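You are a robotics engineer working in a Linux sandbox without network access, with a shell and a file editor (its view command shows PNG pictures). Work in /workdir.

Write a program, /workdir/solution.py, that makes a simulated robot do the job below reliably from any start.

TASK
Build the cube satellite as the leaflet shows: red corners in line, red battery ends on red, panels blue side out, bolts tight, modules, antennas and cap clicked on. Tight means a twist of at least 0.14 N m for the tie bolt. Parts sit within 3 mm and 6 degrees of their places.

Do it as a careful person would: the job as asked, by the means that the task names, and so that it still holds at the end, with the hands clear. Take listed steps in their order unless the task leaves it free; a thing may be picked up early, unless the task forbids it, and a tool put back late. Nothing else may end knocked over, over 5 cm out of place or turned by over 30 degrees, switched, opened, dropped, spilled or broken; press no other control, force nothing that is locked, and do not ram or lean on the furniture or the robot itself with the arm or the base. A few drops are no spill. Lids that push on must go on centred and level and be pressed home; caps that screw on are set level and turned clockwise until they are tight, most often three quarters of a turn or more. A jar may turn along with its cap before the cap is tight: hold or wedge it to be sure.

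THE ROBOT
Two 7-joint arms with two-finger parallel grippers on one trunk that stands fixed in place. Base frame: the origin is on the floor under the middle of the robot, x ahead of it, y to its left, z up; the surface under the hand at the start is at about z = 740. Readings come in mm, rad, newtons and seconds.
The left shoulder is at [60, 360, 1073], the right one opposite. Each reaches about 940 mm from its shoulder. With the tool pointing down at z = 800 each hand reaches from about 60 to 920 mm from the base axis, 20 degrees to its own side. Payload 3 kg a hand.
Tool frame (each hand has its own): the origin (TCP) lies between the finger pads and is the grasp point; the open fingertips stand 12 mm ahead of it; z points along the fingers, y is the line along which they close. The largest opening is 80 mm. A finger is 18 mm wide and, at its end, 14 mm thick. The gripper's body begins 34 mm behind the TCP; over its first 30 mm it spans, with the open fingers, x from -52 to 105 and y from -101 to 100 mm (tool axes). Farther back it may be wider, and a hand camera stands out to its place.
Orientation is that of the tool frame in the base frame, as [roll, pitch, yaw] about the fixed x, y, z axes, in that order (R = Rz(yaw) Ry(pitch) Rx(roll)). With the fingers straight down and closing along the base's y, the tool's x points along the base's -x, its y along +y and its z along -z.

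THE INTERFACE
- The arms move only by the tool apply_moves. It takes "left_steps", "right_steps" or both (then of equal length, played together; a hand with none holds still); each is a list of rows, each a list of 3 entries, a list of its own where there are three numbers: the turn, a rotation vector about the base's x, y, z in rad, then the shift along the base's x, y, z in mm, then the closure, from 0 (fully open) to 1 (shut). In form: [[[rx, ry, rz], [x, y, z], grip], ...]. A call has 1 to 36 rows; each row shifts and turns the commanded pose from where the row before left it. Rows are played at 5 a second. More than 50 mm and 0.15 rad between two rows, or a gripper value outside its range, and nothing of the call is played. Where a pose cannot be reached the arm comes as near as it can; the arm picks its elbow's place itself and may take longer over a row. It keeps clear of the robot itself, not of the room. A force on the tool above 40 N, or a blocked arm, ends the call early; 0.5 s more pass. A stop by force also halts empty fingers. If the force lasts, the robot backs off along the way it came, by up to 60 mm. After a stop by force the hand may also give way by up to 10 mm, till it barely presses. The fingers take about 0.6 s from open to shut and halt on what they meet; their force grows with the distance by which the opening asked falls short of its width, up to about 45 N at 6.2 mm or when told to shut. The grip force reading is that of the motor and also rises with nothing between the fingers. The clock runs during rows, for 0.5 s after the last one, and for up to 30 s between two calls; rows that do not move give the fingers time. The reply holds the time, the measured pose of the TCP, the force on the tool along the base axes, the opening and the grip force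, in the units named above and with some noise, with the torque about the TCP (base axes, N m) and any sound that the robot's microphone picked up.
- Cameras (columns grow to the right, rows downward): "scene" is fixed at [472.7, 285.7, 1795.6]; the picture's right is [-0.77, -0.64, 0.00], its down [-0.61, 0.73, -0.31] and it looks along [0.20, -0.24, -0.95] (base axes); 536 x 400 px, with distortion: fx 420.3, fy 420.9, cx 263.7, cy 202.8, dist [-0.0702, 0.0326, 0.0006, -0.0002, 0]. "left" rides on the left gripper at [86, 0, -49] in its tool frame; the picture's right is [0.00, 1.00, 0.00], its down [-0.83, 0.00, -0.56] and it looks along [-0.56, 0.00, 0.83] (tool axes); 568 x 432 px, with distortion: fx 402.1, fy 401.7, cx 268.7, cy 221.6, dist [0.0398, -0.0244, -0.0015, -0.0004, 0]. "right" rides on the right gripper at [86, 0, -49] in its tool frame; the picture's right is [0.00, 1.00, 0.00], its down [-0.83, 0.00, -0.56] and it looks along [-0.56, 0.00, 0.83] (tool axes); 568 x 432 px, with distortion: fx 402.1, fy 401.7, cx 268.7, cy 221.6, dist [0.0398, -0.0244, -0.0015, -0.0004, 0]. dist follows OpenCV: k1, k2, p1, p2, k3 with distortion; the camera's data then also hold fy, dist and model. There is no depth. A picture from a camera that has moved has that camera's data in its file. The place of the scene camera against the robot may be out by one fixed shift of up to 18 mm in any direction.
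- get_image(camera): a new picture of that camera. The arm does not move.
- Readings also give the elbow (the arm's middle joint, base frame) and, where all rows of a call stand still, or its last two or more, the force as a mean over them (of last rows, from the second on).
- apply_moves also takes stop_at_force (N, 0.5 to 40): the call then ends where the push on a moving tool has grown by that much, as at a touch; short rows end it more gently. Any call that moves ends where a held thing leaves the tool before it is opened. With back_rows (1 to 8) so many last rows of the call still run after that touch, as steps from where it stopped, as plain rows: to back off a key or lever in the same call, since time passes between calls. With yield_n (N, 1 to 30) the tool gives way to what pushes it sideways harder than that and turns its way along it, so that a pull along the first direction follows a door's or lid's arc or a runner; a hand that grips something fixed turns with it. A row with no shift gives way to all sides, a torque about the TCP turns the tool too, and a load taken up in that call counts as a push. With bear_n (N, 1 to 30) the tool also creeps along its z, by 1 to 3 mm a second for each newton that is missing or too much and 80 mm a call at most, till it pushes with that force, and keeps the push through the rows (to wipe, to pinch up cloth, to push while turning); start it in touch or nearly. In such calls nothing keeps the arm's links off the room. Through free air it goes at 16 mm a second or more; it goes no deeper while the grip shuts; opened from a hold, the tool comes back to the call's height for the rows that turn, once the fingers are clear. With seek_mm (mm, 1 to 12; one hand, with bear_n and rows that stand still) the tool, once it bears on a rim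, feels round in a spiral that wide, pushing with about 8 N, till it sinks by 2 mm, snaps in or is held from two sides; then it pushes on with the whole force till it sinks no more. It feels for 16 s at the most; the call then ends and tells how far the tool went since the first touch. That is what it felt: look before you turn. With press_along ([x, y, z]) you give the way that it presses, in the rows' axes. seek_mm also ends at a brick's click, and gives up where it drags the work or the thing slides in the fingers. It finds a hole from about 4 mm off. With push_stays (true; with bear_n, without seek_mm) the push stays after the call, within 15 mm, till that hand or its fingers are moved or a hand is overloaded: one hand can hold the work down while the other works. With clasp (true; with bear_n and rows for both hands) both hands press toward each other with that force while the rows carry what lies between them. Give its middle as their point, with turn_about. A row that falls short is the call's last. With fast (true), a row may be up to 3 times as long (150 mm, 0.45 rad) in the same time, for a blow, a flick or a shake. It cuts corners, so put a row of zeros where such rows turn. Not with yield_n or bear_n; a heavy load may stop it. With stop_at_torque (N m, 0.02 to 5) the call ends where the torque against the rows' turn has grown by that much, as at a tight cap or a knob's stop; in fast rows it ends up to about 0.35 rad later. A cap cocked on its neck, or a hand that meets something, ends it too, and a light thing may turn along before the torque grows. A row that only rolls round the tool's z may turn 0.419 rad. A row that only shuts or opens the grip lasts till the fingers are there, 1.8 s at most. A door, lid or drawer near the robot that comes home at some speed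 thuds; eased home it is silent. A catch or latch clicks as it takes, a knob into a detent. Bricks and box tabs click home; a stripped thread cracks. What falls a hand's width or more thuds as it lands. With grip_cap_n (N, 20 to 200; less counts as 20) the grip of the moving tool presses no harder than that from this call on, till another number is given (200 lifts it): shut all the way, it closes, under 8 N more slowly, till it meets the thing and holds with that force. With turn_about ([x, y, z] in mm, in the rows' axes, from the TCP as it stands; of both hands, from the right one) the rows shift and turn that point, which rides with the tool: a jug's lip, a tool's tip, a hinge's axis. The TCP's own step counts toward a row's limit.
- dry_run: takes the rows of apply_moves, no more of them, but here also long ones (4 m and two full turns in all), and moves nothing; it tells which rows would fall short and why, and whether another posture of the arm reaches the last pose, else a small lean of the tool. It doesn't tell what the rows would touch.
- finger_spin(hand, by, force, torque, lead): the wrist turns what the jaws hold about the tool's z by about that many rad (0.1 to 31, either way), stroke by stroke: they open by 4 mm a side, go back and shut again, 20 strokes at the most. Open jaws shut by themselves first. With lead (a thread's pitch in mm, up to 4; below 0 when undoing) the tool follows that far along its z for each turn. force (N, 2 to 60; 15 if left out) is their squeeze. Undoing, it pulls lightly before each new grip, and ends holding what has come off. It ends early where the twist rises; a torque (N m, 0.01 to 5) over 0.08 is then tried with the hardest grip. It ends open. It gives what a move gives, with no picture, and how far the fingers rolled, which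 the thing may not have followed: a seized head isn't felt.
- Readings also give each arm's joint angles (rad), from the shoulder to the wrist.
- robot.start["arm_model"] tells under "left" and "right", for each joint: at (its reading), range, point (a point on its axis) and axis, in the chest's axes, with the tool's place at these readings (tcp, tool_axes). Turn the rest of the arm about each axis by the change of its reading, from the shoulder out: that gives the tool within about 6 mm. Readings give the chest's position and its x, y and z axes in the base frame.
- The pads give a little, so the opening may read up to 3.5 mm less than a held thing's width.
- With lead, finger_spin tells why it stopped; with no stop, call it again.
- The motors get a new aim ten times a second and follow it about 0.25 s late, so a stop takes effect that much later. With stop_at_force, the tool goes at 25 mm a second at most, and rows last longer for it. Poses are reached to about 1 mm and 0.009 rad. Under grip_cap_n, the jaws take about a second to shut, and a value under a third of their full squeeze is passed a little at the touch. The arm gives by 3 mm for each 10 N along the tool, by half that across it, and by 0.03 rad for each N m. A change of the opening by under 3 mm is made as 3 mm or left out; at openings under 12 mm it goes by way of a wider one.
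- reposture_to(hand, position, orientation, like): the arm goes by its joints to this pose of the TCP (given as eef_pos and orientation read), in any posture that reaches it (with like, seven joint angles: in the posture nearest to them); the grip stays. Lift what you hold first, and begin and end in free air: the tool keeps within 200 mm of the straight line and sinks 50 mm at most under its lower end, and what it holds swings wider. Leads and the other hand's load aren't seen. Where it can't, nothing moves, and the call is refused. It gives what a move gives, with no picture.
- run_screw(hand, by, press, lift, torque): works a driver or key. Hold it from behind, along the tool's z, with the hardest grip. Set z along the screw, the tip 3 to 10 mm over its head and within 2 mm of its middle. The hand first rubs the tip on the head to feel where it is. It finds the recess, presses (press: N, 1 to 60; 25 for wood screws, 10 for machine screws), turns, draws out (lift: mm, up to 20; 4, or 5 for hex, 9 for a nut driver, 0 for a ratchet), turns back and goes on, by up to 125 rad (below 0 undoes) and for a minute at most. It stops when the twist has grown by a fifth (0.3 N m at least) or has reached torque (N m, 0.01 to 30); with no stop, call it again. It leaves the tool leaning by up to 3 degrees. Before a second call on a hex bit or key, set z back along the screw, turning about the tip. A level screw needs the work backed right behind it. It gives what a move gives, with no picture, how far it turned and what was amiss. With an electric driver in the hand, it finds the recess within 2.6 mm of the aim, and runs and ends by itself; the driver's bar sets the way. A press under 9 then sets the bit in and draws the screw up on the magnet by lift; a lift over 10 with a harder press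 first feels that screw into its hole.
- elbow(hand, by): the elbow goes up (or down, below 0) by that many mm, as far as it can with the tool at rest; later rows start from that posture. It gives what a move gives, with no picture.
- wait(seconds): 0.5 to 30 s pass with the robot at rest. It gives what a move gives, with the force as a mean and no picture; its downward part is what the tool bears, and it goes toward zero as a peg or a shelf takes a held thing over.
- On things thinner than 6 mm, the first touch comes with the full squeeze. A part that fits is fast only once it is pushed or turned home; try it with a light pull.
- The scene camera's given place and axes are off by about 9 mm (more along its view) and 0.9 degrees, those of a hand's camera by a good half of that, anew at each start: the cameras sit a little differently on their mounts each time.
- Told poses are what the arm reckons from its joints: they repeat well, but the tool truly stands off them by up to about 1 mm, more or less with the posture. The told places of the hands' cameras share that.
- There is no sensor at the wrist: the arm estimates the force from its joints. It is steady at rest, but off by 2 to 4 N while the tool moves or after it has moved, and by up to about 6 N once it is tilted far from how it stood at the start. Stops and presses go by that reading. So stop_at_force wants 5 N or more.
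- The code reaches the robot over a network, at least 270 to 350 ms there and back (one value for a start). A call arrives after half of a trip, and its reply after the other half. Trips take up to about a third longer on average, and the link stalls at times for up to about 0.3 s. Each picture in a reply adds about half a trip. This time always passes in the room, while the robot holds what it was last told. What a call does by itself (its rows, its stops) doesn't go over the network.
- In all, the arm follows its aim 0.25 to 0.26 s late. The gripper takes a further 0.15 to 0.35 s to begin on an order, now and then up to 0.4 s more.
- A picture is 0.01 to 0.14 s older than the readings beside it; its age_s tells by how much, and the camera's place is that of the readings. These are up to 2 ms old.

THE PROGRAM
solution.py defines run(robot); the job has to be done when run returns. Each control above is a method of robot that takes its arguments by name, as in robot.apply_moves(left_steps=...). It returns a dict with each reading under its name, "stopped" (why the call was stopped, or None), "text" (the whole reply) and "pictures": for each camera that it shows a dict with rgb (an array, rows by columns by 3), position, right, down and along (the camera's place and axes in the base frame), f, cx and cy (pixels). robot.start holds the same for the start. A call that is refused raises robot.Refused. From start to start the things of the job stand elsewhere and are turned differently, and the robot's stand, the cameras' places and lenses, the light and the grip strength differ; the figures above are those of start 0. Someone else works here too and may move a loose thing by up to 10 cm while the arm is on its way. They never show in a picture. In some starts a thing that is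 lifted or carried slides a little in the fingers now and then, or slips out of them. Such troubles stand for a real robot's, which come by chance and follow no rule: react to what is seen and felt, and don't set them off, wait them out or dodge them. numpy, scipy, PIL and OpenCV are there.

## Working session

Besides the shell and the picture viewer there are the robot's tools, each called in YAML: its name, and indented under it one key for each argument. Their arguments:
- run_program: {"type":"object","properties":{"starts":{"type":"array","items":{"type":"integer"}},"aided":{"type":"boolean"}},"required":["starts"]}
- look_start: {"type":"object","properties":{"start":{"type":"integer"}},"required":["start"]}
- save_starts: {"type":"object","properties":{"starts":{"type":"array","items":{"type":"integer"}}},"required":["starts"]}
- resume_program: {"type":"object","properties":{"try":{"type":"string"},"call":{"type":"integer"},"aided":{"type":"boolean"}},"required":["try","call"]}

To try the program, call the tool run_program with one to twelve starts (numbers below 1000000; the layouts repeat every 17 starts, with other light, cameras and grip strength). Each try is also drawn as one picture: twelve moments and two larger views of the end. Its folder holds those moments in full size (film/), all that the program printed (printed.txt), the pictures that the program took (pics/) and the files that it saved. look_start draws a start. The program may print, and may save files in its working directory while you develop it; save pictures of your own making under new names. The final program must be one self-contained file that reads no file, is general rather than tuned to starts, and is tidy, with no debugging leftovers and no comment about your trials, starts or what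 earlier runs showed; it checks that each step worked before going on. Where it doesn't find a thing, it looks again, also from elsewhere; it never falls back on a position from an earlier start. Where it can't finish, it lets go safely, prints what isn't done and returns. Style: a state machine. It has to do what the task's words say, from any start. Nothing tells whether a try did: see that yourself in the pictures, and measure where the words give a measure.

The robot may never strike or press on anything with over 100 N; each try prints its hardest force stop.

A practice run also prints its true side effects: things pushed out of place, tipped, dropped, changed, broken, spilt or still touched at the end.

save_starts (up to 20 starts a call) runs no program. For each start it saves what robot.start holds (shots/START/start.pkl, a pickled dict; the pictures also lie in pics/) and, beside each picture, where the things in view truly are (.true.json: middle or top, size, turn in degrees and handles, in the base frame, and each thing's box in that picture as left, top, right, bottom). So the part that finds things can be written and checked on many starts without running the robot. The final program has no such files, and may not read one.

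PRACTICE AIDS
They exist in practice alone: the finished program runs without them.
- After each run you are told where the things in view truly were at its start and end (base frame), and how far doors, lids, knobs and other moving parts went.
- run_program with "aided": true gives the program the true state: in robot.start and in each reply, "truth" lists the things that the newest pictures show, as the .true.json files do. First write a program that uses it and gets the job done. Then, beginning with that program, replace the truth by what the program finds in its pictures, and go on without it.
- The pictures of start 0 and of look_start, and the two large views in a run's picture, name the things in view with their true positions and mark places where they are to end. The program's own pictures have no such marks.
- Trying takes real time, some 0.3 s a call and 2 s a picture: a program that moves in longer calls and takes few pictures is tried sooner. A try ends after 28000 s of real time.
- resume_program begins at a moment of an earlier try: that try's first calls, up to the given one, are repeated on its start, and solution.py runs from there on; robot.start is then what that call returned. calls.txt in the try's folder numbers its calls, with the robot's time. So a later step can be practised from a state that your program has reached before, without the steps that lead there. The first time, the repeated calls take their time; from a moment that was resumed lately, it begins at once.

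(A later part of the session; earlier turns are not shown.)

```bash
cd /workdir; cat src/c_vision.py
```

```text
# ------------------------------------------------------------------ vision

MOUNT = pose((86, 0, -49), np.array([[0, 1, 0], [-0.8269, 0, -0.5624], [-0.5624, 0, 0.8269]]).T)
Fit = namedtuple('Fit', 'pose edges colour count')

# How freely a fit may shift (mm) and turn (rad) a thing along its frame's axes.
STANDING = (20, 20, 0.4, 0.002, 0.002, 0.5)
UNCALIBRATED = (20, 20, 6, 0.015, 0.015, 0.5)
LOOSE = (20, 20, 10, 0.2, 0.2, 0.5)
LEANING = (2, 2, 0.7, 0.05, 0.05, 0.04)
SETTLED = (2, 2, 1.5, 0.03, 0.03, 0.03)
FIXED = (1.5, 1.5, 1, 0.004, 0.004, 0.012)
IN_HAND = (3, 1, 3, 0.015, 0.08, 0.015)


def merit(fit):
    return fit.edges + 0.5 * fit.colour if fit.count >= 20 else 0.0


def is_sure(fit, shape):
    return merit(fit) >= shape.sure and fit.edges > 0.55 and fit.count > 0.15 * len(shape.edge)


def confirms(fit, shape, expected):
    """Whether a fit is good enough; less will do where it lies just as expected."""
    miss = norm(placed(fit.pose, shape.centre) - placed(expected, shape.centre))
    return is_sure(fit, shape) or (merit(fit) > 0.7 and fit.edges > 0.45 and miss < 3)


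@functools.lru_cache(maxsize=None)
def fingers(gap):
    """Both fingers at this opening, in the tool's frame."""
    steps = ((14, (-5, 12)), (16.4, (-9, -5)), (20, (-15, -9)), (26, (-34, -15)))
    return Body([box(8.75, (side * gap / 2, side * (gap / 2 + thickness)), z)
                 for side in (1, -1) for thickness, z in steps])


def ramp(values, middle, width):
    return np.clip((values - middle) / width + 0.5, 0, 1)


class Picture:
    """A hand camera's picture without distortion and colour cast."""

    def __init__(self, raw, hand, mount, gain, gap):
        self.hand, self.fingers = hand, fingers(round(gap))
        self.focal = np.array([raw['f'], raw.get('fy', raw['f'])])
        self.centre = np.array([raw['cx'], raw['cy']])
        self.size = np.array(raw['rgb'].shape[1::-1])
        lens = np.diag([*self.focal, 1])
        lens[:2, 2] = self.centre
        maps = cv2.initUndistortRectifyMap(lens, np.array(raw.get('dist', np.zeros(5)), float), None,
                                           lens, tuple(map(int, self.size)), cv2.CV_32FC1)
        self.valid = ((maps[0] > 3) & (maps[0] < self.size[0] - 4)
                      & (maps[1] > 3) & (maps[1] < self.size[1] - 4))
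        rgb = cv2.remap(np.float32(raw['rgb']), *maps, cv2.INTER_CUBIC, borderMode=cv2.BORDER_REPLICATE)
        rgb = np.maximum(rgb, 0) * np.float32(gain)
        self.rgb = cv2.GaussianBlur(rgb / max(60, float(np.median(rgb[::8, ::8]))), (0, 0), 0.6)
        self.maps = {}
        self.mount_on(mount)

    def mount_on(self, mount):
        self.camera = self.hand @ mount
        self.eye, self.axes = self.camera[:3, 3], self.camera[:3, :3]

    def project(self, points):
        local = (points - self.eye) @ self.axes
        depth = np.maximum(local[..., 2:], 1)
        return local[..., :2] / depth * self.focal + self.centre, depth[..., 0]

    def ray(self, pixel):
        return self.axes @ np.append((pixel - self.centre) / self.focal, 1)

    def sample(self, image, pixels):
        """The nearest values of an image, 0 outside the picture."""
        u = np.clip(pixels[..., 0] + 0.5, 0, self.size[0] - 1).astype(int)
        v = np.clip(pixels[..., 1] + 0.5, 0, self.size[1] - 1).astype(int)
        return image[v, u] * self.valid[v, u]

    def sees(self, points, scene):
        """Which points lie in the picture with nothing of the scene before them."""
        shown = self.sample(self.valid, self.project(points)[0])
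        for body, where, grow in [(self.fingers, self.hand, 2)] + [(*s, -0.15) for s in scene]:
            back = inv(where)
            eye, rays = placed(back, self.eye), (points - self.eye) @ where[:3, :3]
            test = shown & (norm(np.cross(unit(rays), body.centre - eye), axis=1) < body.radius + 4)
            if test.any():
                reach = 1 - 0.8 / norm(rays[test], axis=1)
                shown[test] = body.first_hit(eye, rays[test], grow) > reach
        return shown

    def hsv(self):
        return cv2.split(cv2.cvtColor(self.rgb, cv2.COLOR_RGB2HSV))

    def colour(self, name):
        """How much each pixel is of that colour, from 0 to 1."""
        if name not in self.maps:
            hue, saturation, value = self.hsv
            if name == 'dark':
                self.maps[name] = 1 - ramp(value, 0.62, 0.2)
            else:
                middle, width, least = HUES[name]
                least *= 1 - 0.45 * ramp(value, 1.45, 0.5)  # Glare bleaches a colour.
                self.maps[name] = (ramp(saturation, least, 0.15) * ramp(value, 0.12, 0.08)
                                   * (1 - ramp(abs((hue - middle + 180) % 360 - 180), width, 6)))
        return self.maps[name]

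    def flow(self, blur):
        """The smoothed direction of the edges, as the cosine and sine of twice their angle."""
        if blur not in self.maps:
            root = np.sqrt(self.rgb)
            gx, gy = cv2.Sobel(root, -1, 1, 0, scale=1 / 8), cv2.Sobel(root, -1, 0, 1, scale=1 / 8)
            xx, yy, xy = (cv2.transform(m, np.ones((1, 3))) for m in (gx * gx, gy * gy, gx * gy))
            weight = max(1, 0.6 * blur) / (xx + yy + 0.03 ** 2)
            self.maps[blur] = [cv2.GaussianBlur(m * weight, (0, 0), blur) for m in (yy - xx, -2 * xy)]
        return self.maps[blur]

    def patches(self, colour):
        """Middle and area in pixels of each patch of a colour."""
        mask = np.uint8(self.colour(colour) > 0.5)
        if colour == 'dark':
            mask = cv2.morphologyEx(mask, cv2.MORPH_OPEN, np.ones((7, 7), np.uint8))
        else:
            mask = cv2.morphologyEx(mask, cv2.MORPH_CLOSE, np.ones((7, 7), np.uint8))
        _, _, stats, middles = cv2.connectedComponentsWithStats(mask)
        return list(zip(middles[1:], stats[1:, cv2.CC_STAT_AREA]))


class Edges:
    """The picture's edges that lie across a shape's visible edge points."""

    def __init__(self, picture, shape, where, scene, reach):
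        points, along = shape.outline(where, picture.eye)
        shown = picture.sees(points, [(shape, where)] + scene)
        shown &= norm(np.cross(unit(points - picture.eye), along), axis=1) > 0.2
        self.points, along = points[shown], along[shown]
        pixels, depth = picture.project(self.points)
        tangent = unit(picture.project(self.points + 0.2 * along)[0] - pixels)
        normal = tangent[:, ::-1] * (-1, 1)
        # Pixels along the normal for each mm that a point moves.
        self.gain = np.c_[normal * picture.focal, -(normal * (pixels - picture.centre)).sum(1)]
        self.gain = self.gain / depth[:, None] @ picture.axes.T
        steps = np.arange(-reach - 1, reach + 1.1, 0.5)
        self.strength = self.offset = np.zeros((len(pixels), len(steps) - 4))
        if not len(pixels):
            return
        profile = 0
        for side in (-1.5, 0, 1.5):
            grid = np.float32((pixels + side * tangent)[:, None] + normal[:, None] * steps[:, None])
            profile += cv2.remap(picture.rgb, grid[..., 0], grid[..., 1], cv2.INTER_CUBIC,
                                 borderMode=cv2.BORDER_REPLICATE) / 3
        slope = norm(profile[:, 2:] - profile[:, :-2], axis=2)
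        before, here, after = slope[:, :-2], slope[:, 1:-1], slope[:, 2:]
        contrast = here / (0.4 + profile[:, 2:-2].mean(2))
        self.strength = np.sqrt(contrast) * ((here > before) & (here >= after) & (contrast > 0.03))
        self.offset = steps[2:-2] + 0.25 * (before - after) / np.minimum(before - 2 * here + after, -1e-9)

    def misses(self, shift, width):
        """Distance to the likeliest edge once the points have shifted, and its weight."""
        miss = self.offset - shift[:, None]
        best = (self.strength / (1 + (miss / width) ** 2)).argmax(1)
        rows = np.arange(len(best))
        miss, strength = miss[rows, best], self.strength[rows, best]
        return miss * (strength > 0), np.minimum(strength / 0.3, 1) / (1 + (miss / width) ** 2) ** 2

    def slopes(self, frame):
        """Pixels for each shift along and turn about the frame's axes."""
        axes = frame[:3, :3]
        return np.c_[self.gain @ axes, np.cross(self.points - frame[:3, 3], self.gain) @ axes]

    def matched(self):
        return ((self.strength > 0) & (abs(self.offset) < 1)).any(1)


def solve(edges, slopes, so_far, freedom, widths):
    """The step that best lays the points on the edges, held back by freedom."""
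    stiffness = 4 / np.square(freedom)
    step = np.zeros(len(freedom))
    for width in widths:
        matrix, vector = np.diag(stiffness), -stiffness * (so_far + step)
        for some, slope in zip(edges, slopes):
            miss, weight = some.misses(slope @ step, width)
            matrix += slope.T * weight @ slope
            vector += slope.T @ (weight * miss)
        step += np.linalg.solve(matrix, vector)
    return step


def judge(pictures, shape, where, scene):
    """How well the edges and the colours of a shape at this pose show in the pictures."""
    matched, shares = [], {}
    points, normals = placed(where, shape.face), shape.normal @ where[:3, :3].T
    for picture in pictures:
        matched.extend(Edges(picture, shape, where, scene, 2).matched())
        shown = (unit(picture.eye - points) * normals).sum(1) > 0.2
        shown[shown] = picture.sees(points[shown], [(shape, where)] + scene)
        pixels = picture.project(points)[0]
        for name in set(shape.face_colour[shown]):
            shares.setdefault(name, []).extend(
                picture.sample(picture.colour(name), pixels[shown & (shape.face_colour == name)]))
    shares = [np.mean(values) for values in shares.values() if len(values) >= 4]
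    return Fit(where, np.mean(matched or [0]), np.mean(shares or [0.5]), len(matched))


def refine(pictures, shape, where, scene, freedom, frame=None, reaches=(7, 4, 2), prior=None):
    """Fits a shape to the edges near a pose. The freedom counts from prior, in frame."""
    prior = where if prior is None else prior
    frame = pose(prior[:3, 3]) if frame is None else frame
    local = inv(frame) @ where @ inv(prior) @ frame
    twist = np.r_[local[:3, 3], turn_of(local[:3, :3])]
    for reach in reaches:
        edges = [Edges(picture, shape, where, scene, reach) for picture in pictures]
        pivot = shifted(frame, frame[:3, :3] @ twist[:3])
        twist += solve(edges, [some.slopes(pivot) for some in edges], twist, freedom,
                       np.geomspace(0.7 * reach, max(0.7, 0.25 * reach), 4))
        where = nudged(prior, twist, frame)
    return judge(pictures, shape, where, scene)


def rough_scores(picture, shape, poses, blur):
    """A quick measure of agreement for many poses at once."""
    local = np.float32(inv(picture.camera) @ poses)
    axes, origin = local[:, :3, :3].transpose(0, 2, 1), local[:, None, :3, 3]
    eye = -(axes @ origin.transpose(0, 2, 1))[..., 0]

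    def facing(points, normals):
        return eye @ normals.T > (points * normals).sum(1)

    def flatten(points):
        return points[..., :2] / np.maximum(points[..., 2:], 1)

    some = np.linspace(0, len(shape.edge) - 1, min(len(shape.edge), 220)).astype(int)
    points, along = np.float32(shape.edge[some]) @ axes + origin, np.float32(shape.along[some]) @ axes
    rounded = shape.side[some] != 0
    points[:, rounded] += shape.side[some][rounded, None] * unit(
        np.cross(along[:, rounded], points[:, rounded]))
    shown = facing(shape.edge[some], shape.flanks[0][some]) | facing(shape.edge[some], shape.flanks[1][some])
    flat = flatten(points)
    du, dv = (along[..., k] - flat[..., k] * along[..., 2] for k in (0, 1))
    cosine, sine = (picture.sample(m, flat * picture.focal + picture.centre) for m in picture.flow(blur))
    agreement = (cosine * (du * du - dv * dv) + sine * 2 * du * dv) / (du * du + dv * dv + 1e-6)
    score = (agreement * shown).sum(1) / (shown.sum(1) + 1)
    names = set(shape.face_colour)
    for name in names:
        some = np.flatnonzero(shape.face_colour == name)
        some = some[np.linspace(0, len(some) - 1, min(len(some), 50)).astype(int)]
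        pixels = flatten(np.float32(shape.face[some]) @ axes + origin) * picture.focal + picture.centre
        shown = facing(shape.face[some], shape.normal[some])
        share = (picture.sample(picture.colour(name), pixels) * shown).sum(1) + 0.5
        score += 0.7 * share / (shown.sum(1) + 1) / len(names)
    return score


def scattered(poses, shape, spread_by, frame, random):
    """Each pose and many at random around it, spread along and about the frame's axes."""
    poses = np.repeat(poses, 40, axis=0)
    twists = random.normal(size=(len(poses), 6)) * spread_by
    twists[::40] = 0
    if frame is None:
        pivots = poses[:, :3, :3] @ shape.centre + poses[:, :3, 3]
    else:
        twists, pivots = twists @ np.kron(np.eye(2), frame[:3, :3].T), frame[:3, 3]
    turns = turn(twists[:, 3:])
    poses[:, :3, :3] = turns @ poses[:, :3, :3]
    poses[:, :3, 3] = (turns @ (poses[:, :3, 3] - pivots)[..., None])[..., 0] + pivots + twists[:, :3]
    return poses


def best_guesses(pictures, shape, poses, spread_by, frame=None):
    """Scatters poses around the best ones, ever closer, and returns a few different ones."""
    random = np.random.default_rng(0)
    probes = shape.edge[::len(shape.edge) // 8]
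    for blur, count, scale in ((5, 12, 1), (5, 8, 0.6), (2, 8, 0.35), (2, 6, 0.2), (1, 3, 0)):
        scores = sum(rough_scores(picture, shape, poses, blur) for picture in pictures)
        marks = probes @ poses[:, :3, :3].transpose(0, 2, 1) + poses[:, None, :3, 3]
        best = []
        while len(best) < count and np.isfinite(scores).any():
            index = scores.argmax()
            best.append(poses[index])
            scores[norm(marks - marks[index], axis=2).mean(1) < 0.02 * blur * shape.radius + 1] = -np.inf
        poses = scattered(best, shape, np.multiply(spread_by, scale), frame, random)
    return best


def track(pictures, shape, where, scene, freedom, frame=None):
    """The best fit of a shape that is known to be near a pose."""
    spread_by = np.minimum(freedom, (4, 4, 4, 0.12, 0.12, 0.08))
    guesses = [where] + best_guesses(pictures, shape, np.array([where] * 6), spread_by, frame)
    return max((refine(pictures, shape, guess, scene, freedom, frame, (4, 2, 2), where)
                for guess in guesses), key=merit)


def search(pictures, shape, rests, scene, freedom=STANDING, levels=(TABLE,)):
    """Fits of a shape to each fitting patch of its key colour, the best first.

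    rests are the poses in which it may lie on one of the levels, but for place and yaw.
    """
    fits, tried = [], []
    spread_by = np.minimum(freedom, [0.07 * shape.radius + 1.5] * 2 + [3, 0.15, 0.15, 0.09])
    yaws = np.array([at(yaw=yaw) for yaw in range(0, 360, 10)])
    for picture in pictures:
        for pixel, area in picture.patches(shape.key):
            ray, poses = picture.ray(pixel), []
            for rest, anchor, level in itertools.product(rests, shape.anchors, levels):
                depth = (level + placed(rest, anchor)[2] - picture.eye[2]) / min(ray[2], -1e-3)
                if 40 < depth < 700 and 0.2 < area * depth ** 2 / picture.focal.prod() / shape.area < 3:
                    spot = picture.eye + depth * ray
                    turned = yaws @ rest
                    turned[:, :3, 3] = spot - turned[:, :3, :3] @ anchor
                    poses.extend(turned)
            if not poses or any(norm(spot - other) < 8 for other in tried):
                continue
            tried.append(spot)
            fit = max((refine(pictures, shape, guess, scene, freedom)
                       for guess in best_guesses(pictures, shape, np.array(poses), spread_by)), key=merit)
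            if fit.edges > 0.35:
                fits.append(max(fit, track(pictures, shape, fit.pose, scene, freedom), key=merit))
    return sorted(fits, key=merit, reverse=True)


def calibrate(sightings, jig):
    """The camera's true mount and the jig's pose.

    A sighting is a shape, its pose before the camera, and the hand's pose; None for what rides on the hand.
    """
    def unpack(x):
        return MOUNT @ pose(x[:3], turn(x[3:6] / 500)), jig @ at(*x[6:])

    def misses(x):
        mount, where = unpack(x)
        result = [x / (10, 10, 10, 10, 10, 10, 99, 99, 1.5, 99)]
        for shape, seen, hand in sightings:
            expected = inv(mount) if hand is None else inv(hand @ mount) @ where
            a, b = placed(seen, shape.marks), placed(expected, shape.marks)
            result.append((unit(a) - unit(b)).ravel() * (1500 if hand is None else 600))
        return np.concatenate(result)

    return unpack(least_squares(misses, np.zeros(10), loss='soft_l1').x)
```

```bash
cd /workdir; cat src/d_arm.py src/e_parts.py
```

```text
# -------------------------------------------------------------------- arms

OPEN = 80.0
PALM = Body([box(21, 101, (-110, -34)), box((-52, 0), 17, (-82, -45)), box((0, 112), 18, (-85, -42)),
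             rod(0, 0, 46, (-207, -110)), rod(0, 0, 65, (-280, -150))])
TABLE_COLOUR = np.array([1, 0.97, 0.91])


class Mishap(Exception):
    """A step did not go as planned."""


class Slip(Mishap):
    """The part has left the fingers."""


def camera_of(raw):
    return pose(raw['position'], np.transpose([raw['right'], raw['down'], raw['along']]))


class Arm:
    """One arm with its fingers and its camera."""

    def __init__(self, robot, side):
        self.robot, self.side = robot, side
        self.sign = 1 if side == 'left' else -1
        self.shoulder = np.add(robot.start['chest position'], robot.start['arm_model'][side]['point'][0])
        self.home = tool(*(self.shoulder + (340, 160 * self.sign, -70)))
        self.read(robot.start)
        self.aim, self.opening, self.parked, self.sounds = self.pose, OPEN, False, ''
        raw = robot.start['pictures'][side]
        self.mount = MOUNT
        self.offset = self.pose[:3, 3] - (camera_of(raw) @ inv(MOUNT))[:3, 3]
        gain = TABLE_COLOUR / np.median(raw['rgb'].reshape(-1, 3), axis=0).clip(1)
        self.gain = gain / gain.mean()

    def read(self, reply):
        axes = Rotation.from_euler('xyz', reply[f'{self.side}_orientation']).as_matrix()
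        self.pose = pose(reply[f'{self.side}_eef_pos'], axes)
        self.gap = reply[f'{self.side}_finger_gap']
        self.stopped, self.text = reply['stopped'], reply['text']

    def call(self, control, **arguments):
        try:
            self.read(getattr(self.robot, control)(**arguments))
        except self.robot.Refused as refusal:
            raise Mishap(f'{control} was refused: {refusal}') from refusal
        self.sounds += ''.join(line for line in self.text.splitlines() if 'heard' in line)

    def heard_click(self):
        """Whether something has clicked since the last time of asking."""
        sounds, self.sounds = self.sounds, ''
        return 'snap' in sounds or 'click' in sounds

    def look(self):
        raw = self.robot.get_image(camera=self.side)['pictures'][self.side]
        return Picture(raw, shifted(camera_of(raw) @ inv(MOUNT), self.offset), self.mount, self.gain, self.gap)

    def slack(self, hands):
        """How many mm of reach are left at these poses of the hand."""
        along = hands[..., :3, 2]
        wrist = hands[..., :3, 3] - 207 * along - self.shoulder
        axial = (wrist * along).sum(-1)
        return 719 - np.hypot(axial, norm(wrist - axial[..., None] * along, axis=-1) - 88)

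    def roll(self, hands):
        """The hand's yaw as the wrist can take it, and how far that is from the middle of its range."""
        wrist = hands[..., :3, 3] - 207 * hands[..., :3, 2] - self.shoulder
        middle = np.degrees(np.arctan2(wrist[..., 1], wrist[..., 0])) - 45 * self.sign
        yaw = np.degrees(np.arctan2(-hands[..., 1, 0] - hands[..., 0, 1], hands[..., 1, 1] - hands[..., 0, 0]))
        roll = (yaw - middle + 180) % 360 - 180
        return middle + roll, roll

    def strain(self, hands, rise=0.0):
        """How awkward these poses are, also when raised; endless where they are out of reach."""
        slack = np.minimum(self.slack(hands), self.slack(shifted(hands, UP * rise)))
        yaw, roll = self.roll(hands)
        lean = 180 - tilt_of(hands)
        strain = ((lean / 30) ** 2 + np.maximum(20 - slack, 0) / 10 + np.maximum(abs(roll) - 135, 0) / 25
                  + 0.15 * (1 - np.cos(np.radians(yaw))))
        return np.where((slack > 5) & (abs(roll) < 163) & (lean < 55), strain, np.inf)

    def between(self, a, b, step, angle=0.14):
        """Evenly spaced poses after a and up to b."""
        ends = []
        for hand in (a, b):
            yaw = self.roll(hand)[0]
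            lean = turn_of(hand[:3, :3] @ tool(yaw=yaw)[:3, :3].T)
            ends.append(np.r_[hand[:3, 3], lean, yaw])
        change = ends[1] - ends[0]
        turns = norm(change[3:6]) + abs(np.radians(change[6]))
        count = int(np.ceil(max(norm(change[:3]) / step, turns / angle, 1)))
        return [pose(mix[:3], turn(mix[3:6]) @ tool(yaw=mix[6])[:3, :3])
                for mix in np.linspace(*ends, count + 1)[1:]]

    def rows(self, way, step, angle=0.145):
        poses = [self.aim]
        for goal in way:
            poses += self.between(poses[-1], goal, step, angle)
        return [[turn_of(b[:3, :3] @ a[:3, :3].T).tolist(), (b[:3, 3] - a[:3, 3]).tolist(), 1 - self.opening / OPEN]
                for a, b in zip(poses, poses[1:])]

    def reaches(self, *way):
        rows = self.rows(way, 250, 0.7)
        try:
            return 'fall short' not in self.robot.dry_run(**{f'{self.side}_steps': rows})['text']
        except self.robot.Refused:
            return True

    def move(self, *way, step=40, force=None):
        """Goes through the poses. With a force it may end at a touch, and tells whether it did."""
        rows = self.rows(way + way[-1:], step)
        options = {'stop_at_force': force} if force else {}
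        for first in range(0, len(rows), 36):
            self.call('apply_moves', **{f'{self.side}_steps': rows[first:first + 36]}, **options)
            if self.stopped:
                self.aim = self.pose
                if 'left the tool' in self.stopped:
                    raise Slip(self.stopped)
                if force and 'force' in self.stopped:
                    return True
                raise Mishap(self.stopped)
        miss, angle = apart(way[-1], self.pose)
        self.aim = self.pose if miss > 2.5 else halfway(way[-1], self.pose)
        if miss > 6 or angle > 4:
            raise Mishap('the hand did not arrive')
        return False

    def rise(self, by, step=25):
        self.move(shifted(self.aim, UP * by), step=step)

    def settle(self, goal, point):
        """Goes to a pose with hops until a point that rides with the hand is just where it should be."""
        self.move(goal, step=8)
        for _ in range(3):
            miss = placed(self.pose, point) - placed(goal, point)
            if norm(miss[:2]) < 0.3:
                break
            self.aim = shifted(goal, miss)
            self.move(shifted(goal, 4 * UP), goal)

    def jaws(self, opening):
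        self.opening = opening
        self.call('apply_moves', **{f'{self.side}_steps': [[[0, 0, 0], [0, 0, 0], 1 - opening / OPEN]] * 3})

    def spin(self, by, torque):
        """Turns a bolt clockwise with the fingers, and tells whether it came tight."""
        self.call('finger_spin', hand=self.side, by=by, force=15, torque=torque, lead=1.0)
        self.aim, self.opening = self.pose, min(self.gap, OPEN)
        return 'rose to the torque' in self.text


# ------------------------------------------------------------------- parts

# hand is the tool's pose in the part's frame.
Grip = namedtuple('Grip', 'hand width opening cost')
HALF_TURN = (0, 180)
ANY_TURN = range(0, 360, 15)
# The shut fingers with their lowest edge on a point, and the fingers around a bolt's head.
PUSHES = np.array([tool(yaw=yaw, lean=lean) @ at(-8.75 * np.sign(-lean), 0, -12)
                   for yaw in ANY_TURN for lean in (0, -8, 8, -14, 14, -20, 20)])
TURNING = np.array([tool(z=114, yaw=yaw, lean=lean) for yaw in ANY_TURN for lean in (0, -2.5, -5)])


def grips(frame, leans, width, opening, cost=0.0, back=None):
    """Grips that close along the frame's y and lean about it, the camera on either side.

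    The fingertips end level with the frame or, given back, the pads are that far behind its origin.
    A raised camera is preferred: it sees best where a part stands over its place.
    """
    result = []
    for yaw, lean in itertools.product(HALF_TURN, leans):
        hand, angle = tool(yaw=yaw, lean=lean), np.radians(lean)
        hand = hand @ at(z=-3.5 - (back or 0))
        if back is None:
            hand = shifted(hand, UP * (8.5 * np.cos(angle) + 8.75 * abs(np.sin(angle))))
        result.append(Grip(frame @ hand, width, opening, cost + 0.4 * (lean < 0)))
    return result


class Kind:
    """A kind of part: how it is gripped, which turns leave it the same and how it can lie on the table.

    ways_up are pairs of pitch and roll, the usual one first.
    """

    def __init__(self, name, shape, all_grips, turns=(0,), ways_up=((0, 0),), clicks=False):
        self.name, self.shape, self.grips, self.clicks = name, shape, all_grips, clicks
        self.spins = np.array([at(yaw=yaw) for yaw in turns])
        self.is_round = len(turns) > 2
        self.rests = [self.lying(at(pitch=pitch, roll=roll)) for pitch, roll in ways_up]

    def lying(self, where, level=0.0):
        return shifted(where, UP * (level - self.shape.lowest(where)))

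    def levelled(self, where):
        """The same pose; a round part on its side is rolled until its x is level."""
        if not self.is_round or abs(where[2, 2]) > 0.7:
            return where
        x = unit(np.cross(UP, where[:3, 2]))
        return pose(where[:3, 3], np.transpose([x, np.cross(where[:3, 2], x), where[:3, 2]]))

    def apart(self, a, b):
        """The shift of the middle from pose b to a and the angle between them, but for the part's symmetry."""
        shift = placed(a, self.shape.centre) - placed(b, self.shape.centre)
        if self.is_round:
            return shift, tilt_of(inv(a) @ b)
        return shift, min(apart(a, b @ spin)[1] for spin in self.spins)


def kinds(shapes):
    slight, any_way = (0, -10, 10, -20, 20), [*range(-180, 180, 10), -25, 25, -35, 35]
    steep = (0, -6, 6, -12, 12, -18, 18, -24, 24, -30, 30, -36, 36, -42, 42)
    sink = grips(at(12, 0, 9.5, 90), slight, 20, 32) + grips(at(13, 0, 12), steep, 36, 40, 0.3)
    block = grips(at(z=10), any_way, 30, 44, back=6) + grips(at(z=10, yaw=90), any_way, 16, 30, 1.5, back=6.5)
    lying = at(roll=-90) @ at(z=-7.5)
    sides = ((0, 0), (90, 0), (0, 90), (0, 180))
    return {kind.name: kind for kind in (
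        Kind('yellow deck', shapes.yellow, grips(at(0, 0, 6.5, 90), slight + (-30, 30), 11.8, 28)),
        Kind('green deck', shapes.green, sink),
        Kind('blue deck', shapes.blue, sink),
        Kind('top plate', shapes.top, [grip for yaw in range(0, 180, 15)
                                       for grip in grips(at(0, 0, 7.2, yaw), steep, 23.6, 40)]),
        Kind('orange module', shapes.orange, block, HALF_TURN, sides, clicks=True),
        Kind('purple module', shapes.purple, block, HALF_TURN, sides, clicks=True),
        Kind('cell', shapes.cell, grips(lying @ at(yaw=90), slight, 18, 30) + grips(lying, (0,), 64, OPEN, 0.5),
             ANY_TURN, ((0, 90),)),
        Kind('panel', shapes.panel, grips(at(z=71), steep, 70.4, 77, back=0) + grips(at(0, 0, 60, 90), steep, 2, 14, 0.5)),
        Kind('bolt', shapes.bolt, grips(at(z=98.5), steep[:9], 19.4, 30)
             + grips(at(z=105.5), (-40, 40), 19.4, 34, 2, back=6), ANY_TURN, ((0, 0), (0, 86))),
        Kind('cap', shapes.cap, grips(at(z=8), any_way, 29, 44, back=5.5), ANY_TURN,
             ((0, 0), (0, 180), (0, 90)), clicks=True),
        Kind('antenna', shapes.antenna, grips(at(z=37), steep[:11], 4, 22)
             + grips(at(z=11), (-44, 44), 13.4, 28, 2, back=8), ANY_TURN, ((0, 0), (0, 90)), clicks=True))}


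class Thing:
    """A part, a holder or the jig. Its pose is None while it is held or not found."""

    def __init__(self, name, shape, kind=None):
        self.name, self.shape, self.kind = name, shape, kind
        self.pose = self.last_seen = self.place = None
        self.fast = False

    def seen_at(self, where):
        self.pose = self.kind.levelled(where) if self.kind else where
        self.last_seen = placed(where, self.shape.centre)


class Place:
    """Where a part can go: seat is its pose in the host's frame, or in the base frame.

    The part begins to enter at mouth and is let go at release, both heights above the seat.
    """

    def __init__(self, kind, host, seat, mouth, release=0.0, aside=0.0):
        self.kind, self.host, self.seat = kind, host, seat
        self.mouth, self.release, self.aside = mouth, release, aside

    @property
    def pose(self):
        return self.host.pose @ self.seat if self.host else self.seat

    def above(self, height):
        """The part's pose on its way in."""
        return shifted(self.pose, UP * height + self.aside * self.pose[:3, 0])

    def height_of(self, part):
        """How high a part stands above the seat, or None if it has not entered."""
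        shift, angle = self.kind.apart(part.pose, self.pose)
        entered = norm(shift[:2]) < 2.5 + 0.05 * shift[2] and angle < 6 and shift[2] < self.mouth - 1
        return shift[2] if entered else None


class Holder(Thing):
    """A fixture that holds the parts of one kind at the start."""

    def __init__(self, name, shape, kind, slots, mouth, release, area):
        super().__init__(name, shape)
        self.holds, self.full = kind, filled(shape, kind.shape, slots, area)
        self.rest = pose(axes=slots[0][:3, :3])
        self.slots = [[Place(kind, self, pose(slot[:3, 3]) @ at(yaw=yaw) @ self.rest, mouth, release)
                       for yaw in HALF_TURN] for slot in slots]


def leaflet(jig, parts):
    """The places of the parts, in the order of the leaflet."""
    yellow, green, blue, top, orange, purple, cell, panel, bolt, cap, antenna = (parts[name] for name in (
        'yellow deck', 'green deck', 'blue deck', 'top plate', 'orange module', 'purple module',
        'cell', 'panel', 'bolt', 'cap', 'antenna'))
    storey, socket = at(z=STOREY), at(-26, 0, 3.5)
    return [
        Place(yellow.kind, jig, at(), 5),
        *(Place(cell.kind, yellow, at(29.5 * side, 0, 12, roll=90), 14, 9.5, 1.5 * side) for side in (1, -1)),
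        Place(green.kind, yellow, storey, 4.5),
        Place(orange.kind, green, socket, 5.5, 2),
        Place(blue.kind, green, storey, 4.5),
        Place(purple.kind, blue, socket, 5.5, 2),
        *(Place(panel.kind, blue, at(yaw=yaw) @ at(-SLOT, 0, -2 * STOREY), 3 * STOREY, 36)
          for yaw in (180, -90, 90, 0)),
        Place(top.kind, blue, storey, 4.5),
        *(Place(bolt.kind, top, at(HOLE * a, HOLE * b, -89), 95, 20) for a, b in CORNERS),
        Place(cap.kind, top, at(z=8), 13.5),
        *(Place(antenna.kind, top, at(x, 0, 6), 8) for x in (PEG, -PEG))]
```

```bash
cd /workdir; cat src/f_world.py src/g_hands.py
```

```text
# ------------------------------------------------------- world and planning

HOVER = 45.0
# hand is the tool's pose at the pick, spin the part's turn at its place.
Move = namedtuple('Move', 'cost arm grip hand spin place')
NO_MOVE = Move(np.inf, None, None, None, None, None)


class Ground:
    """The highest points of the things, for keeping the hand above them."""

    def __init__(self, scene, floor=TABLE):
        points = np.vstack([np.zeros((0, 3))] + [placed(where, shape.skin) for shape, where in scene])
        points = points[np.argsort(-points[:, 2])]
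        self.points = points[np.unique(np.round(points[:, :2]) @ (1, 1e4), return_index=True)[1]]
        self.floor = floor

    def lift(self, body, where, margin):
        """How far a body has to rise to be above everything."""
        bottom, middle = body.lowest(where) - margin, placed(where, body.centre)
        near = self.points[self.points[:, 2] > bottom]
        near = near[norm(near[:, :2] - middle[:2], axis=1) < body.radius + 2 * margin]
        hits = body.first_hit(placed(inv(where), near), where[2, :3], margin)
        return max(self.floor - bottom, -hits.min(initial=np.inf))

    def hand_lift(self, hand, opening, finger_margin, palm_margin):
        return max(self.lift(fingers(round(opening, 1)), hand, finger_margin), self.lift(PALM, hand, palm_margin))

    def crowding(self, hand, opening):
        """The cost of coming down to a pose of the hand; endless where it would touch."""
        if self.hand_lift(hand, opening, 0.2, 3) > 0:
            return np.inf
        return 1.0 * (self.lift(PALM, hand, 12) > 0) + 0.5 * (self.lift(fingers(round(opening + 6, 1)), hand, 0.2) > 0)

    def route(self, arm, goal, load):
        """Poses that lead to a goal just high enough; load is a shape with its pose in the hand, or None."""
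        way = [arm.aim] + arm.between(arm.aim, goal, 30)
        heights = np.array([hand[2, 3] for hand in way])
        lifts = [max(self.hand_lift(hand, arm.opening, 12, 15),
                     self.lift(load[0], hand @ load[1], 12) if load else -np.inf) for hand in way]
        clear = np.maximum(heights, maximum_filter1d(heights + lifts, 3))
        clear = np.minimum(np.maximum.accumulate(clear), np.maximum.accumulate(clear[::-1])[::-1])
        way = [shifted(hand, UP * lift) for hand, lift in zip(way, clear - heights)]
        return way + [way[-1], goal] if clear[-1] > heights[-1] + 1 else way


class World:
    """All things and what is known of their poses."""

    def __init__(self):
        shapes = Catalogue()
        kind = kinds(shapes)
        self.jig, self.pads = Thing('jig', shapes.jig), shapes.pads
        self.holders = [
            Holder('cradle', shapes.cradle, kind['cell'], CELL_SLOTS, 5, 0, 950),
            Holder('bolt block', shapes.bolt_block, kind['bolt'], BOLT_SLOTS, 40, 10, 400),
            Holder('antenna stand', shapes.antenna_stand, kind['antenna'], ANTENNA_SLOTS, 9, 0, 250),
            Holder('panel rack', shapes.panel_rack, kind['panel'], PANEL_SLOTS, 12, 0, 4000)]
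        counts = {holder.holds.name: len(holder.slots) for holder in self.holders}
        self.parts = [Thing(name, kind[name].shape, kind[name]) for name in kind for _ in range(counts.get(name, 1))]
        self.things = [self.jig] + self.holders + self.parts
        self.places = leaflet(self.jig, {part.name: part for part in self.parts})
        self.calibrated = self.surveyed = False

    def scene(self, *without):
        return [(thing.shape, thing.pose) for thing in self.things if thing.pose is not None and thing not in without]

    def ground(self, *without):
        """Until all things are found, the hand stays above the tallest there could be."""
        return Ground(self.scene(*without), TABLE if self.surveyed else TABLE + 125)

    def is_vacant(self, shape, where, *without):
        """Whether a shape at this pose would be clear of the insides of the known things."""
        points = placed(where, 0.9 * shape.skin[::5] + 0.1 * shape.centre)
        for other, other_where in self.scene(*without):
            local = placed(inv(other_where), points)
            if norm(local.mean(0) - other.centre) < other.radius + shape.radius:
                twin = other is shape and norm(local.mean(0) - shape.skin.mean(0)) < 12
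                if twin or (other.colour_at(local) != '').mean() > 0.2:
                    return False
        return True

    def free_spots(self):
        """Two spots on the table amid the known things, as far from them as can be."""
        known = np.float32([where[:2, 3] for _, where in self.scene()]
                           + [thing.last_seen[:2] for thing in self.parts if thing.last_seen is not None])
        hull, points = cv2.convexHull(known), self.ground().points[::4, :2]
        grid = itertools.product(*(np.arange(low, high, 20) for low, high in zip(known.min(0), known.max(0))))
        grid = np.array([spot for spot in grid if cv2.pointPolygonTest(hull, tuple(map(float, spot)), False) > 0])
        room = np.array([norm(points - spot, axis=1).min() for spot in grid])
        score = np.minimum(room, 80) - 0.15 * norm(grid - self.jig.pose[:2, 3], axis=1) - 0.1 * grid[:, 0]
        first = grid[score.argmax()]
        return [first, grid[np.where(norm(grid - first, axis=1) > 120, score, -np.inf).argmax()]]


class Planner:
    """Chooses arm and grip for a part, and a stop on the way where no grip serves for both ends."""

    def __init__(self, world, arms, part):
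        self.world, self.arms, self.part, self.kind = world, arms, part, part.kind
        self.ground = world.ground(part)
        self.all_hands = self.kind.spins @ np.array([grip.hand for grip in self.kind.grips])[:, None]
        self.crowdings = {}
        self.barred = set()

    def cheapest(self, hands, strains, opening):
        """The least cost among some poses of the hand, and the index of that pose."""
        best = np.inf, None
        for index in np.argsort(strains):
            if strains[index] >= best[0]:
                break
            key = hands[index].tobytes(), opening
            if key not in self.crowdings:
                self.crowdings[key] = self.ground.crowding(hands[index], opening)
            if strains[index] + self.crowdings[key] < best[0]:
                best = strains[index] + self.crowdings[key], index
        return best

    def direct(self, start, place):
        """The best move from a pose of the part to a place."""
        picks, puts = start @ self.all_hands, place.above(place.release) @ self.all_hands
        options = []
        for arm in self.arms:
            here, there = arm.strain(picks, HOVER), arm.strain(puts, place.mouth - place.release + 15)
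            for k, grip in enumerate(self.kind.grips):
                extra = grip.cost + 0.3 * arm.parked + 3 * ((arm.side, grip.hand.tobytes()) in self.barred)
                options.append((extra + here[k].min() + there[k].min(), extra, arm, k, here[k], there[k]))
        best = NO_MOVE
        for least, extra, arm, k, here, there in sorted(options, key=lambda option: option[0]):
            if least >= best.cost:
                break
            grip = self.kind.grips[k]
            pick_cost, i = self.cheapest(picks[k], here, grip.opening)
            put_cost, j = self.cheapest(puts[k], there + pick_cost, grip.width + 1.5)
            if extra + put_cost < best.cost:
                spin = self.kind.spins[j] @ inv(self.kind.spins[i])
                best = Move(extra + put_cost, arm, grip, picks[k, i], spin, place)
        return best

    def holder_stops(self):
        others = [part.pose[:3, 3] for part in self.world.parts if part is not self.part and part.pose is not None]
        return [place for holder in self.world.holders if holder.holds is self.kind
                for slot in holder.slots for place in slot
                if all(norm(place.pose[:3, 3] - other) > 12 for other in others)]

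    def table_stops(self, rest, tips=(0,)):
        """Places on the table in a way of lying. A part set down tipped falls flat by itself."""
        tipped = [at(pitch=tip) for tip in tips] + [at(roll=tip) for tip in tips if tip]
        return [Place(self.kind, None, self.kind.lying(at(*spot, 0, yaw) @ tip @ rest, TABLE), 0)
                for spot in self.world.free_spots() for yaw in range(0, 360, 45) for tip in tipped]

    def by_way_of(self, start, stops, place):
        best = NO_MOVE
        for stop in stops:
            first = self.direct(start, stop)
            if first.cost + 2 < best.cost:
                total = first.cost + 2 + self.direct(stop.pose, place).cost
                best = min(best, first._replace(cost=total), key=lambda move: move.cost)
        return best

    def righting(self, start):
        """A move that lays a fallen part down nearer to its usual way up."""
        def askew(where):
            return np.degrees(np.arccos(np.clip(where[2, :3] @ self.kind.rests[0][2, :3], -1, 1)))

        rests = [rest for rest in self.kind.rests if askew(rest) < askew(start) - 30]
        stops = self.holder_stops() or [
            stop for rest in rests for stop in self.table_stops(rest, (0, -12, 12, -24, 24))]
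        moves = [self.direct(start, stop) for stop in stops if askew(start) > 20]
        return min(moves, key=lambda move: move.cost + (askew(move.place.pose) / 20 if move.place else 0),
                   default=NO_MOVE)

    def plan(self, place, barred):
        start, self.barred = self.part.pose, barred
        move = self.direct(start, place)
        if move is NO_MOVE:
            move = self.by_way_of(start, self.holder_stops() or self.table_stops(self.kind.rests[0]), place)
        return self.righting(start) if move.arm is None else move

    def with_part_held(self, arm, held, width, places):
        """The best place and turn for a part as it sits in the fingers."""
        best = NO_MOVE
        for place in places:
            hands = place.above(place.release) @ self.kind.spins @ inv(held)
            cost, k = self.cheapest(hands, arm.strain(hands, place.mouth - place.release + 15), width + 1.5)
            if cost < best.cost:
                best = NO_MOVE._replace(cost=cost, spin=self.kind.spins[k], place=place)
        return best

    def working_pose(self, hands, opening):
        """The arm and the pose among these that suit best for working on the part."""
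        options = [(*self.cheapest(hands, arm.strain(hands, 25) + 0.7 * arm.parked, opening), arm)
                   for arm in self.arms]
        cost, index, arm = min(options, key=lambda option: option[0])
        if index is None:
            raise Mishap(f'no hand gets at the {self.part.name}')
        return arm, hands[index]


# ------------------------------------------------------ moving and looking

class Hands:
    """Both arms. One works at a time, while the other waits at its side."""

    def __init__(self, robot, world):
        self.world = world
        self.arms = [Arm(robot, 'left'), Arm(robot, 'right')]

    def park(self, arm):
        if not arm.parked:
            arm.move(*self.world.ground().route(arm, arm.home, None))
            arm.parked = True

    def travel(self, arm, goal, opening, load=None):
        for other in self.arms:
            if other is not arm:
                self.park(other)
        self.arm, arm.parked, arm.opening = arm, False, opening
        arm.move(*self.world.ground().route(arm, goal, load))

    def view(self, arm, target, distance, side, lean):
        """A picture of a point from about the wished view, or None where the arm cannot get there."""
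        ground, (x, y, _) = self.world.ground(), target - arm.shoulder
        for farther, flatter in sorted(itertools.product(range(5), range(6)), key=sum):
            hand = tool(yaw=np.degrees(np.arctan2(y, x)) + side, lean=lean - 8 * flatter)
            hand = shifted(hand, target - placed(hand @ arm.mount, (0, 0, distance + 25 * farther)))
            if arm.slack(hand) > 12 and arm.strain(hand) < 4 and ground.hand_lift(hand, OPEN, 20, 20) < 0:
                self.travel(arm, hand, OPEN)
                return arm.look()
        return None

    def views_of(self, target, distance, sides=(0, 65, -65)):
        """Yields pictures of a point from several sides."""
        arm = min(self.arms, key=lambda arm: norm(target - arm.shoulder) + 100 * arm.parked)
        for side in sides:
            picture = self.view(arm, target, distance, side, 12)
            if picture:
                yield picture

    def sweep(self):
        """Yields pictures of the whole table, each round from another side."""
        near = ((650, 130), (650, 370), (840, 370), (840, 130))
        wide = ((620, 20), (620, 260), (620, 500), (820, 520), (900, 280), (820, 20))
        for side, spots in ((0, near), (50, wide), (-50, wide)):
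            for arm in sorted(self.arms, key=lambda arm: arm.parked):
                for x, y in spots:
                    picture = self.view(arm, np.array([x, arm.sign * y, TABLE]), 310, -side * arm.sign, 10)
                    if picture:
                        yield picture
```

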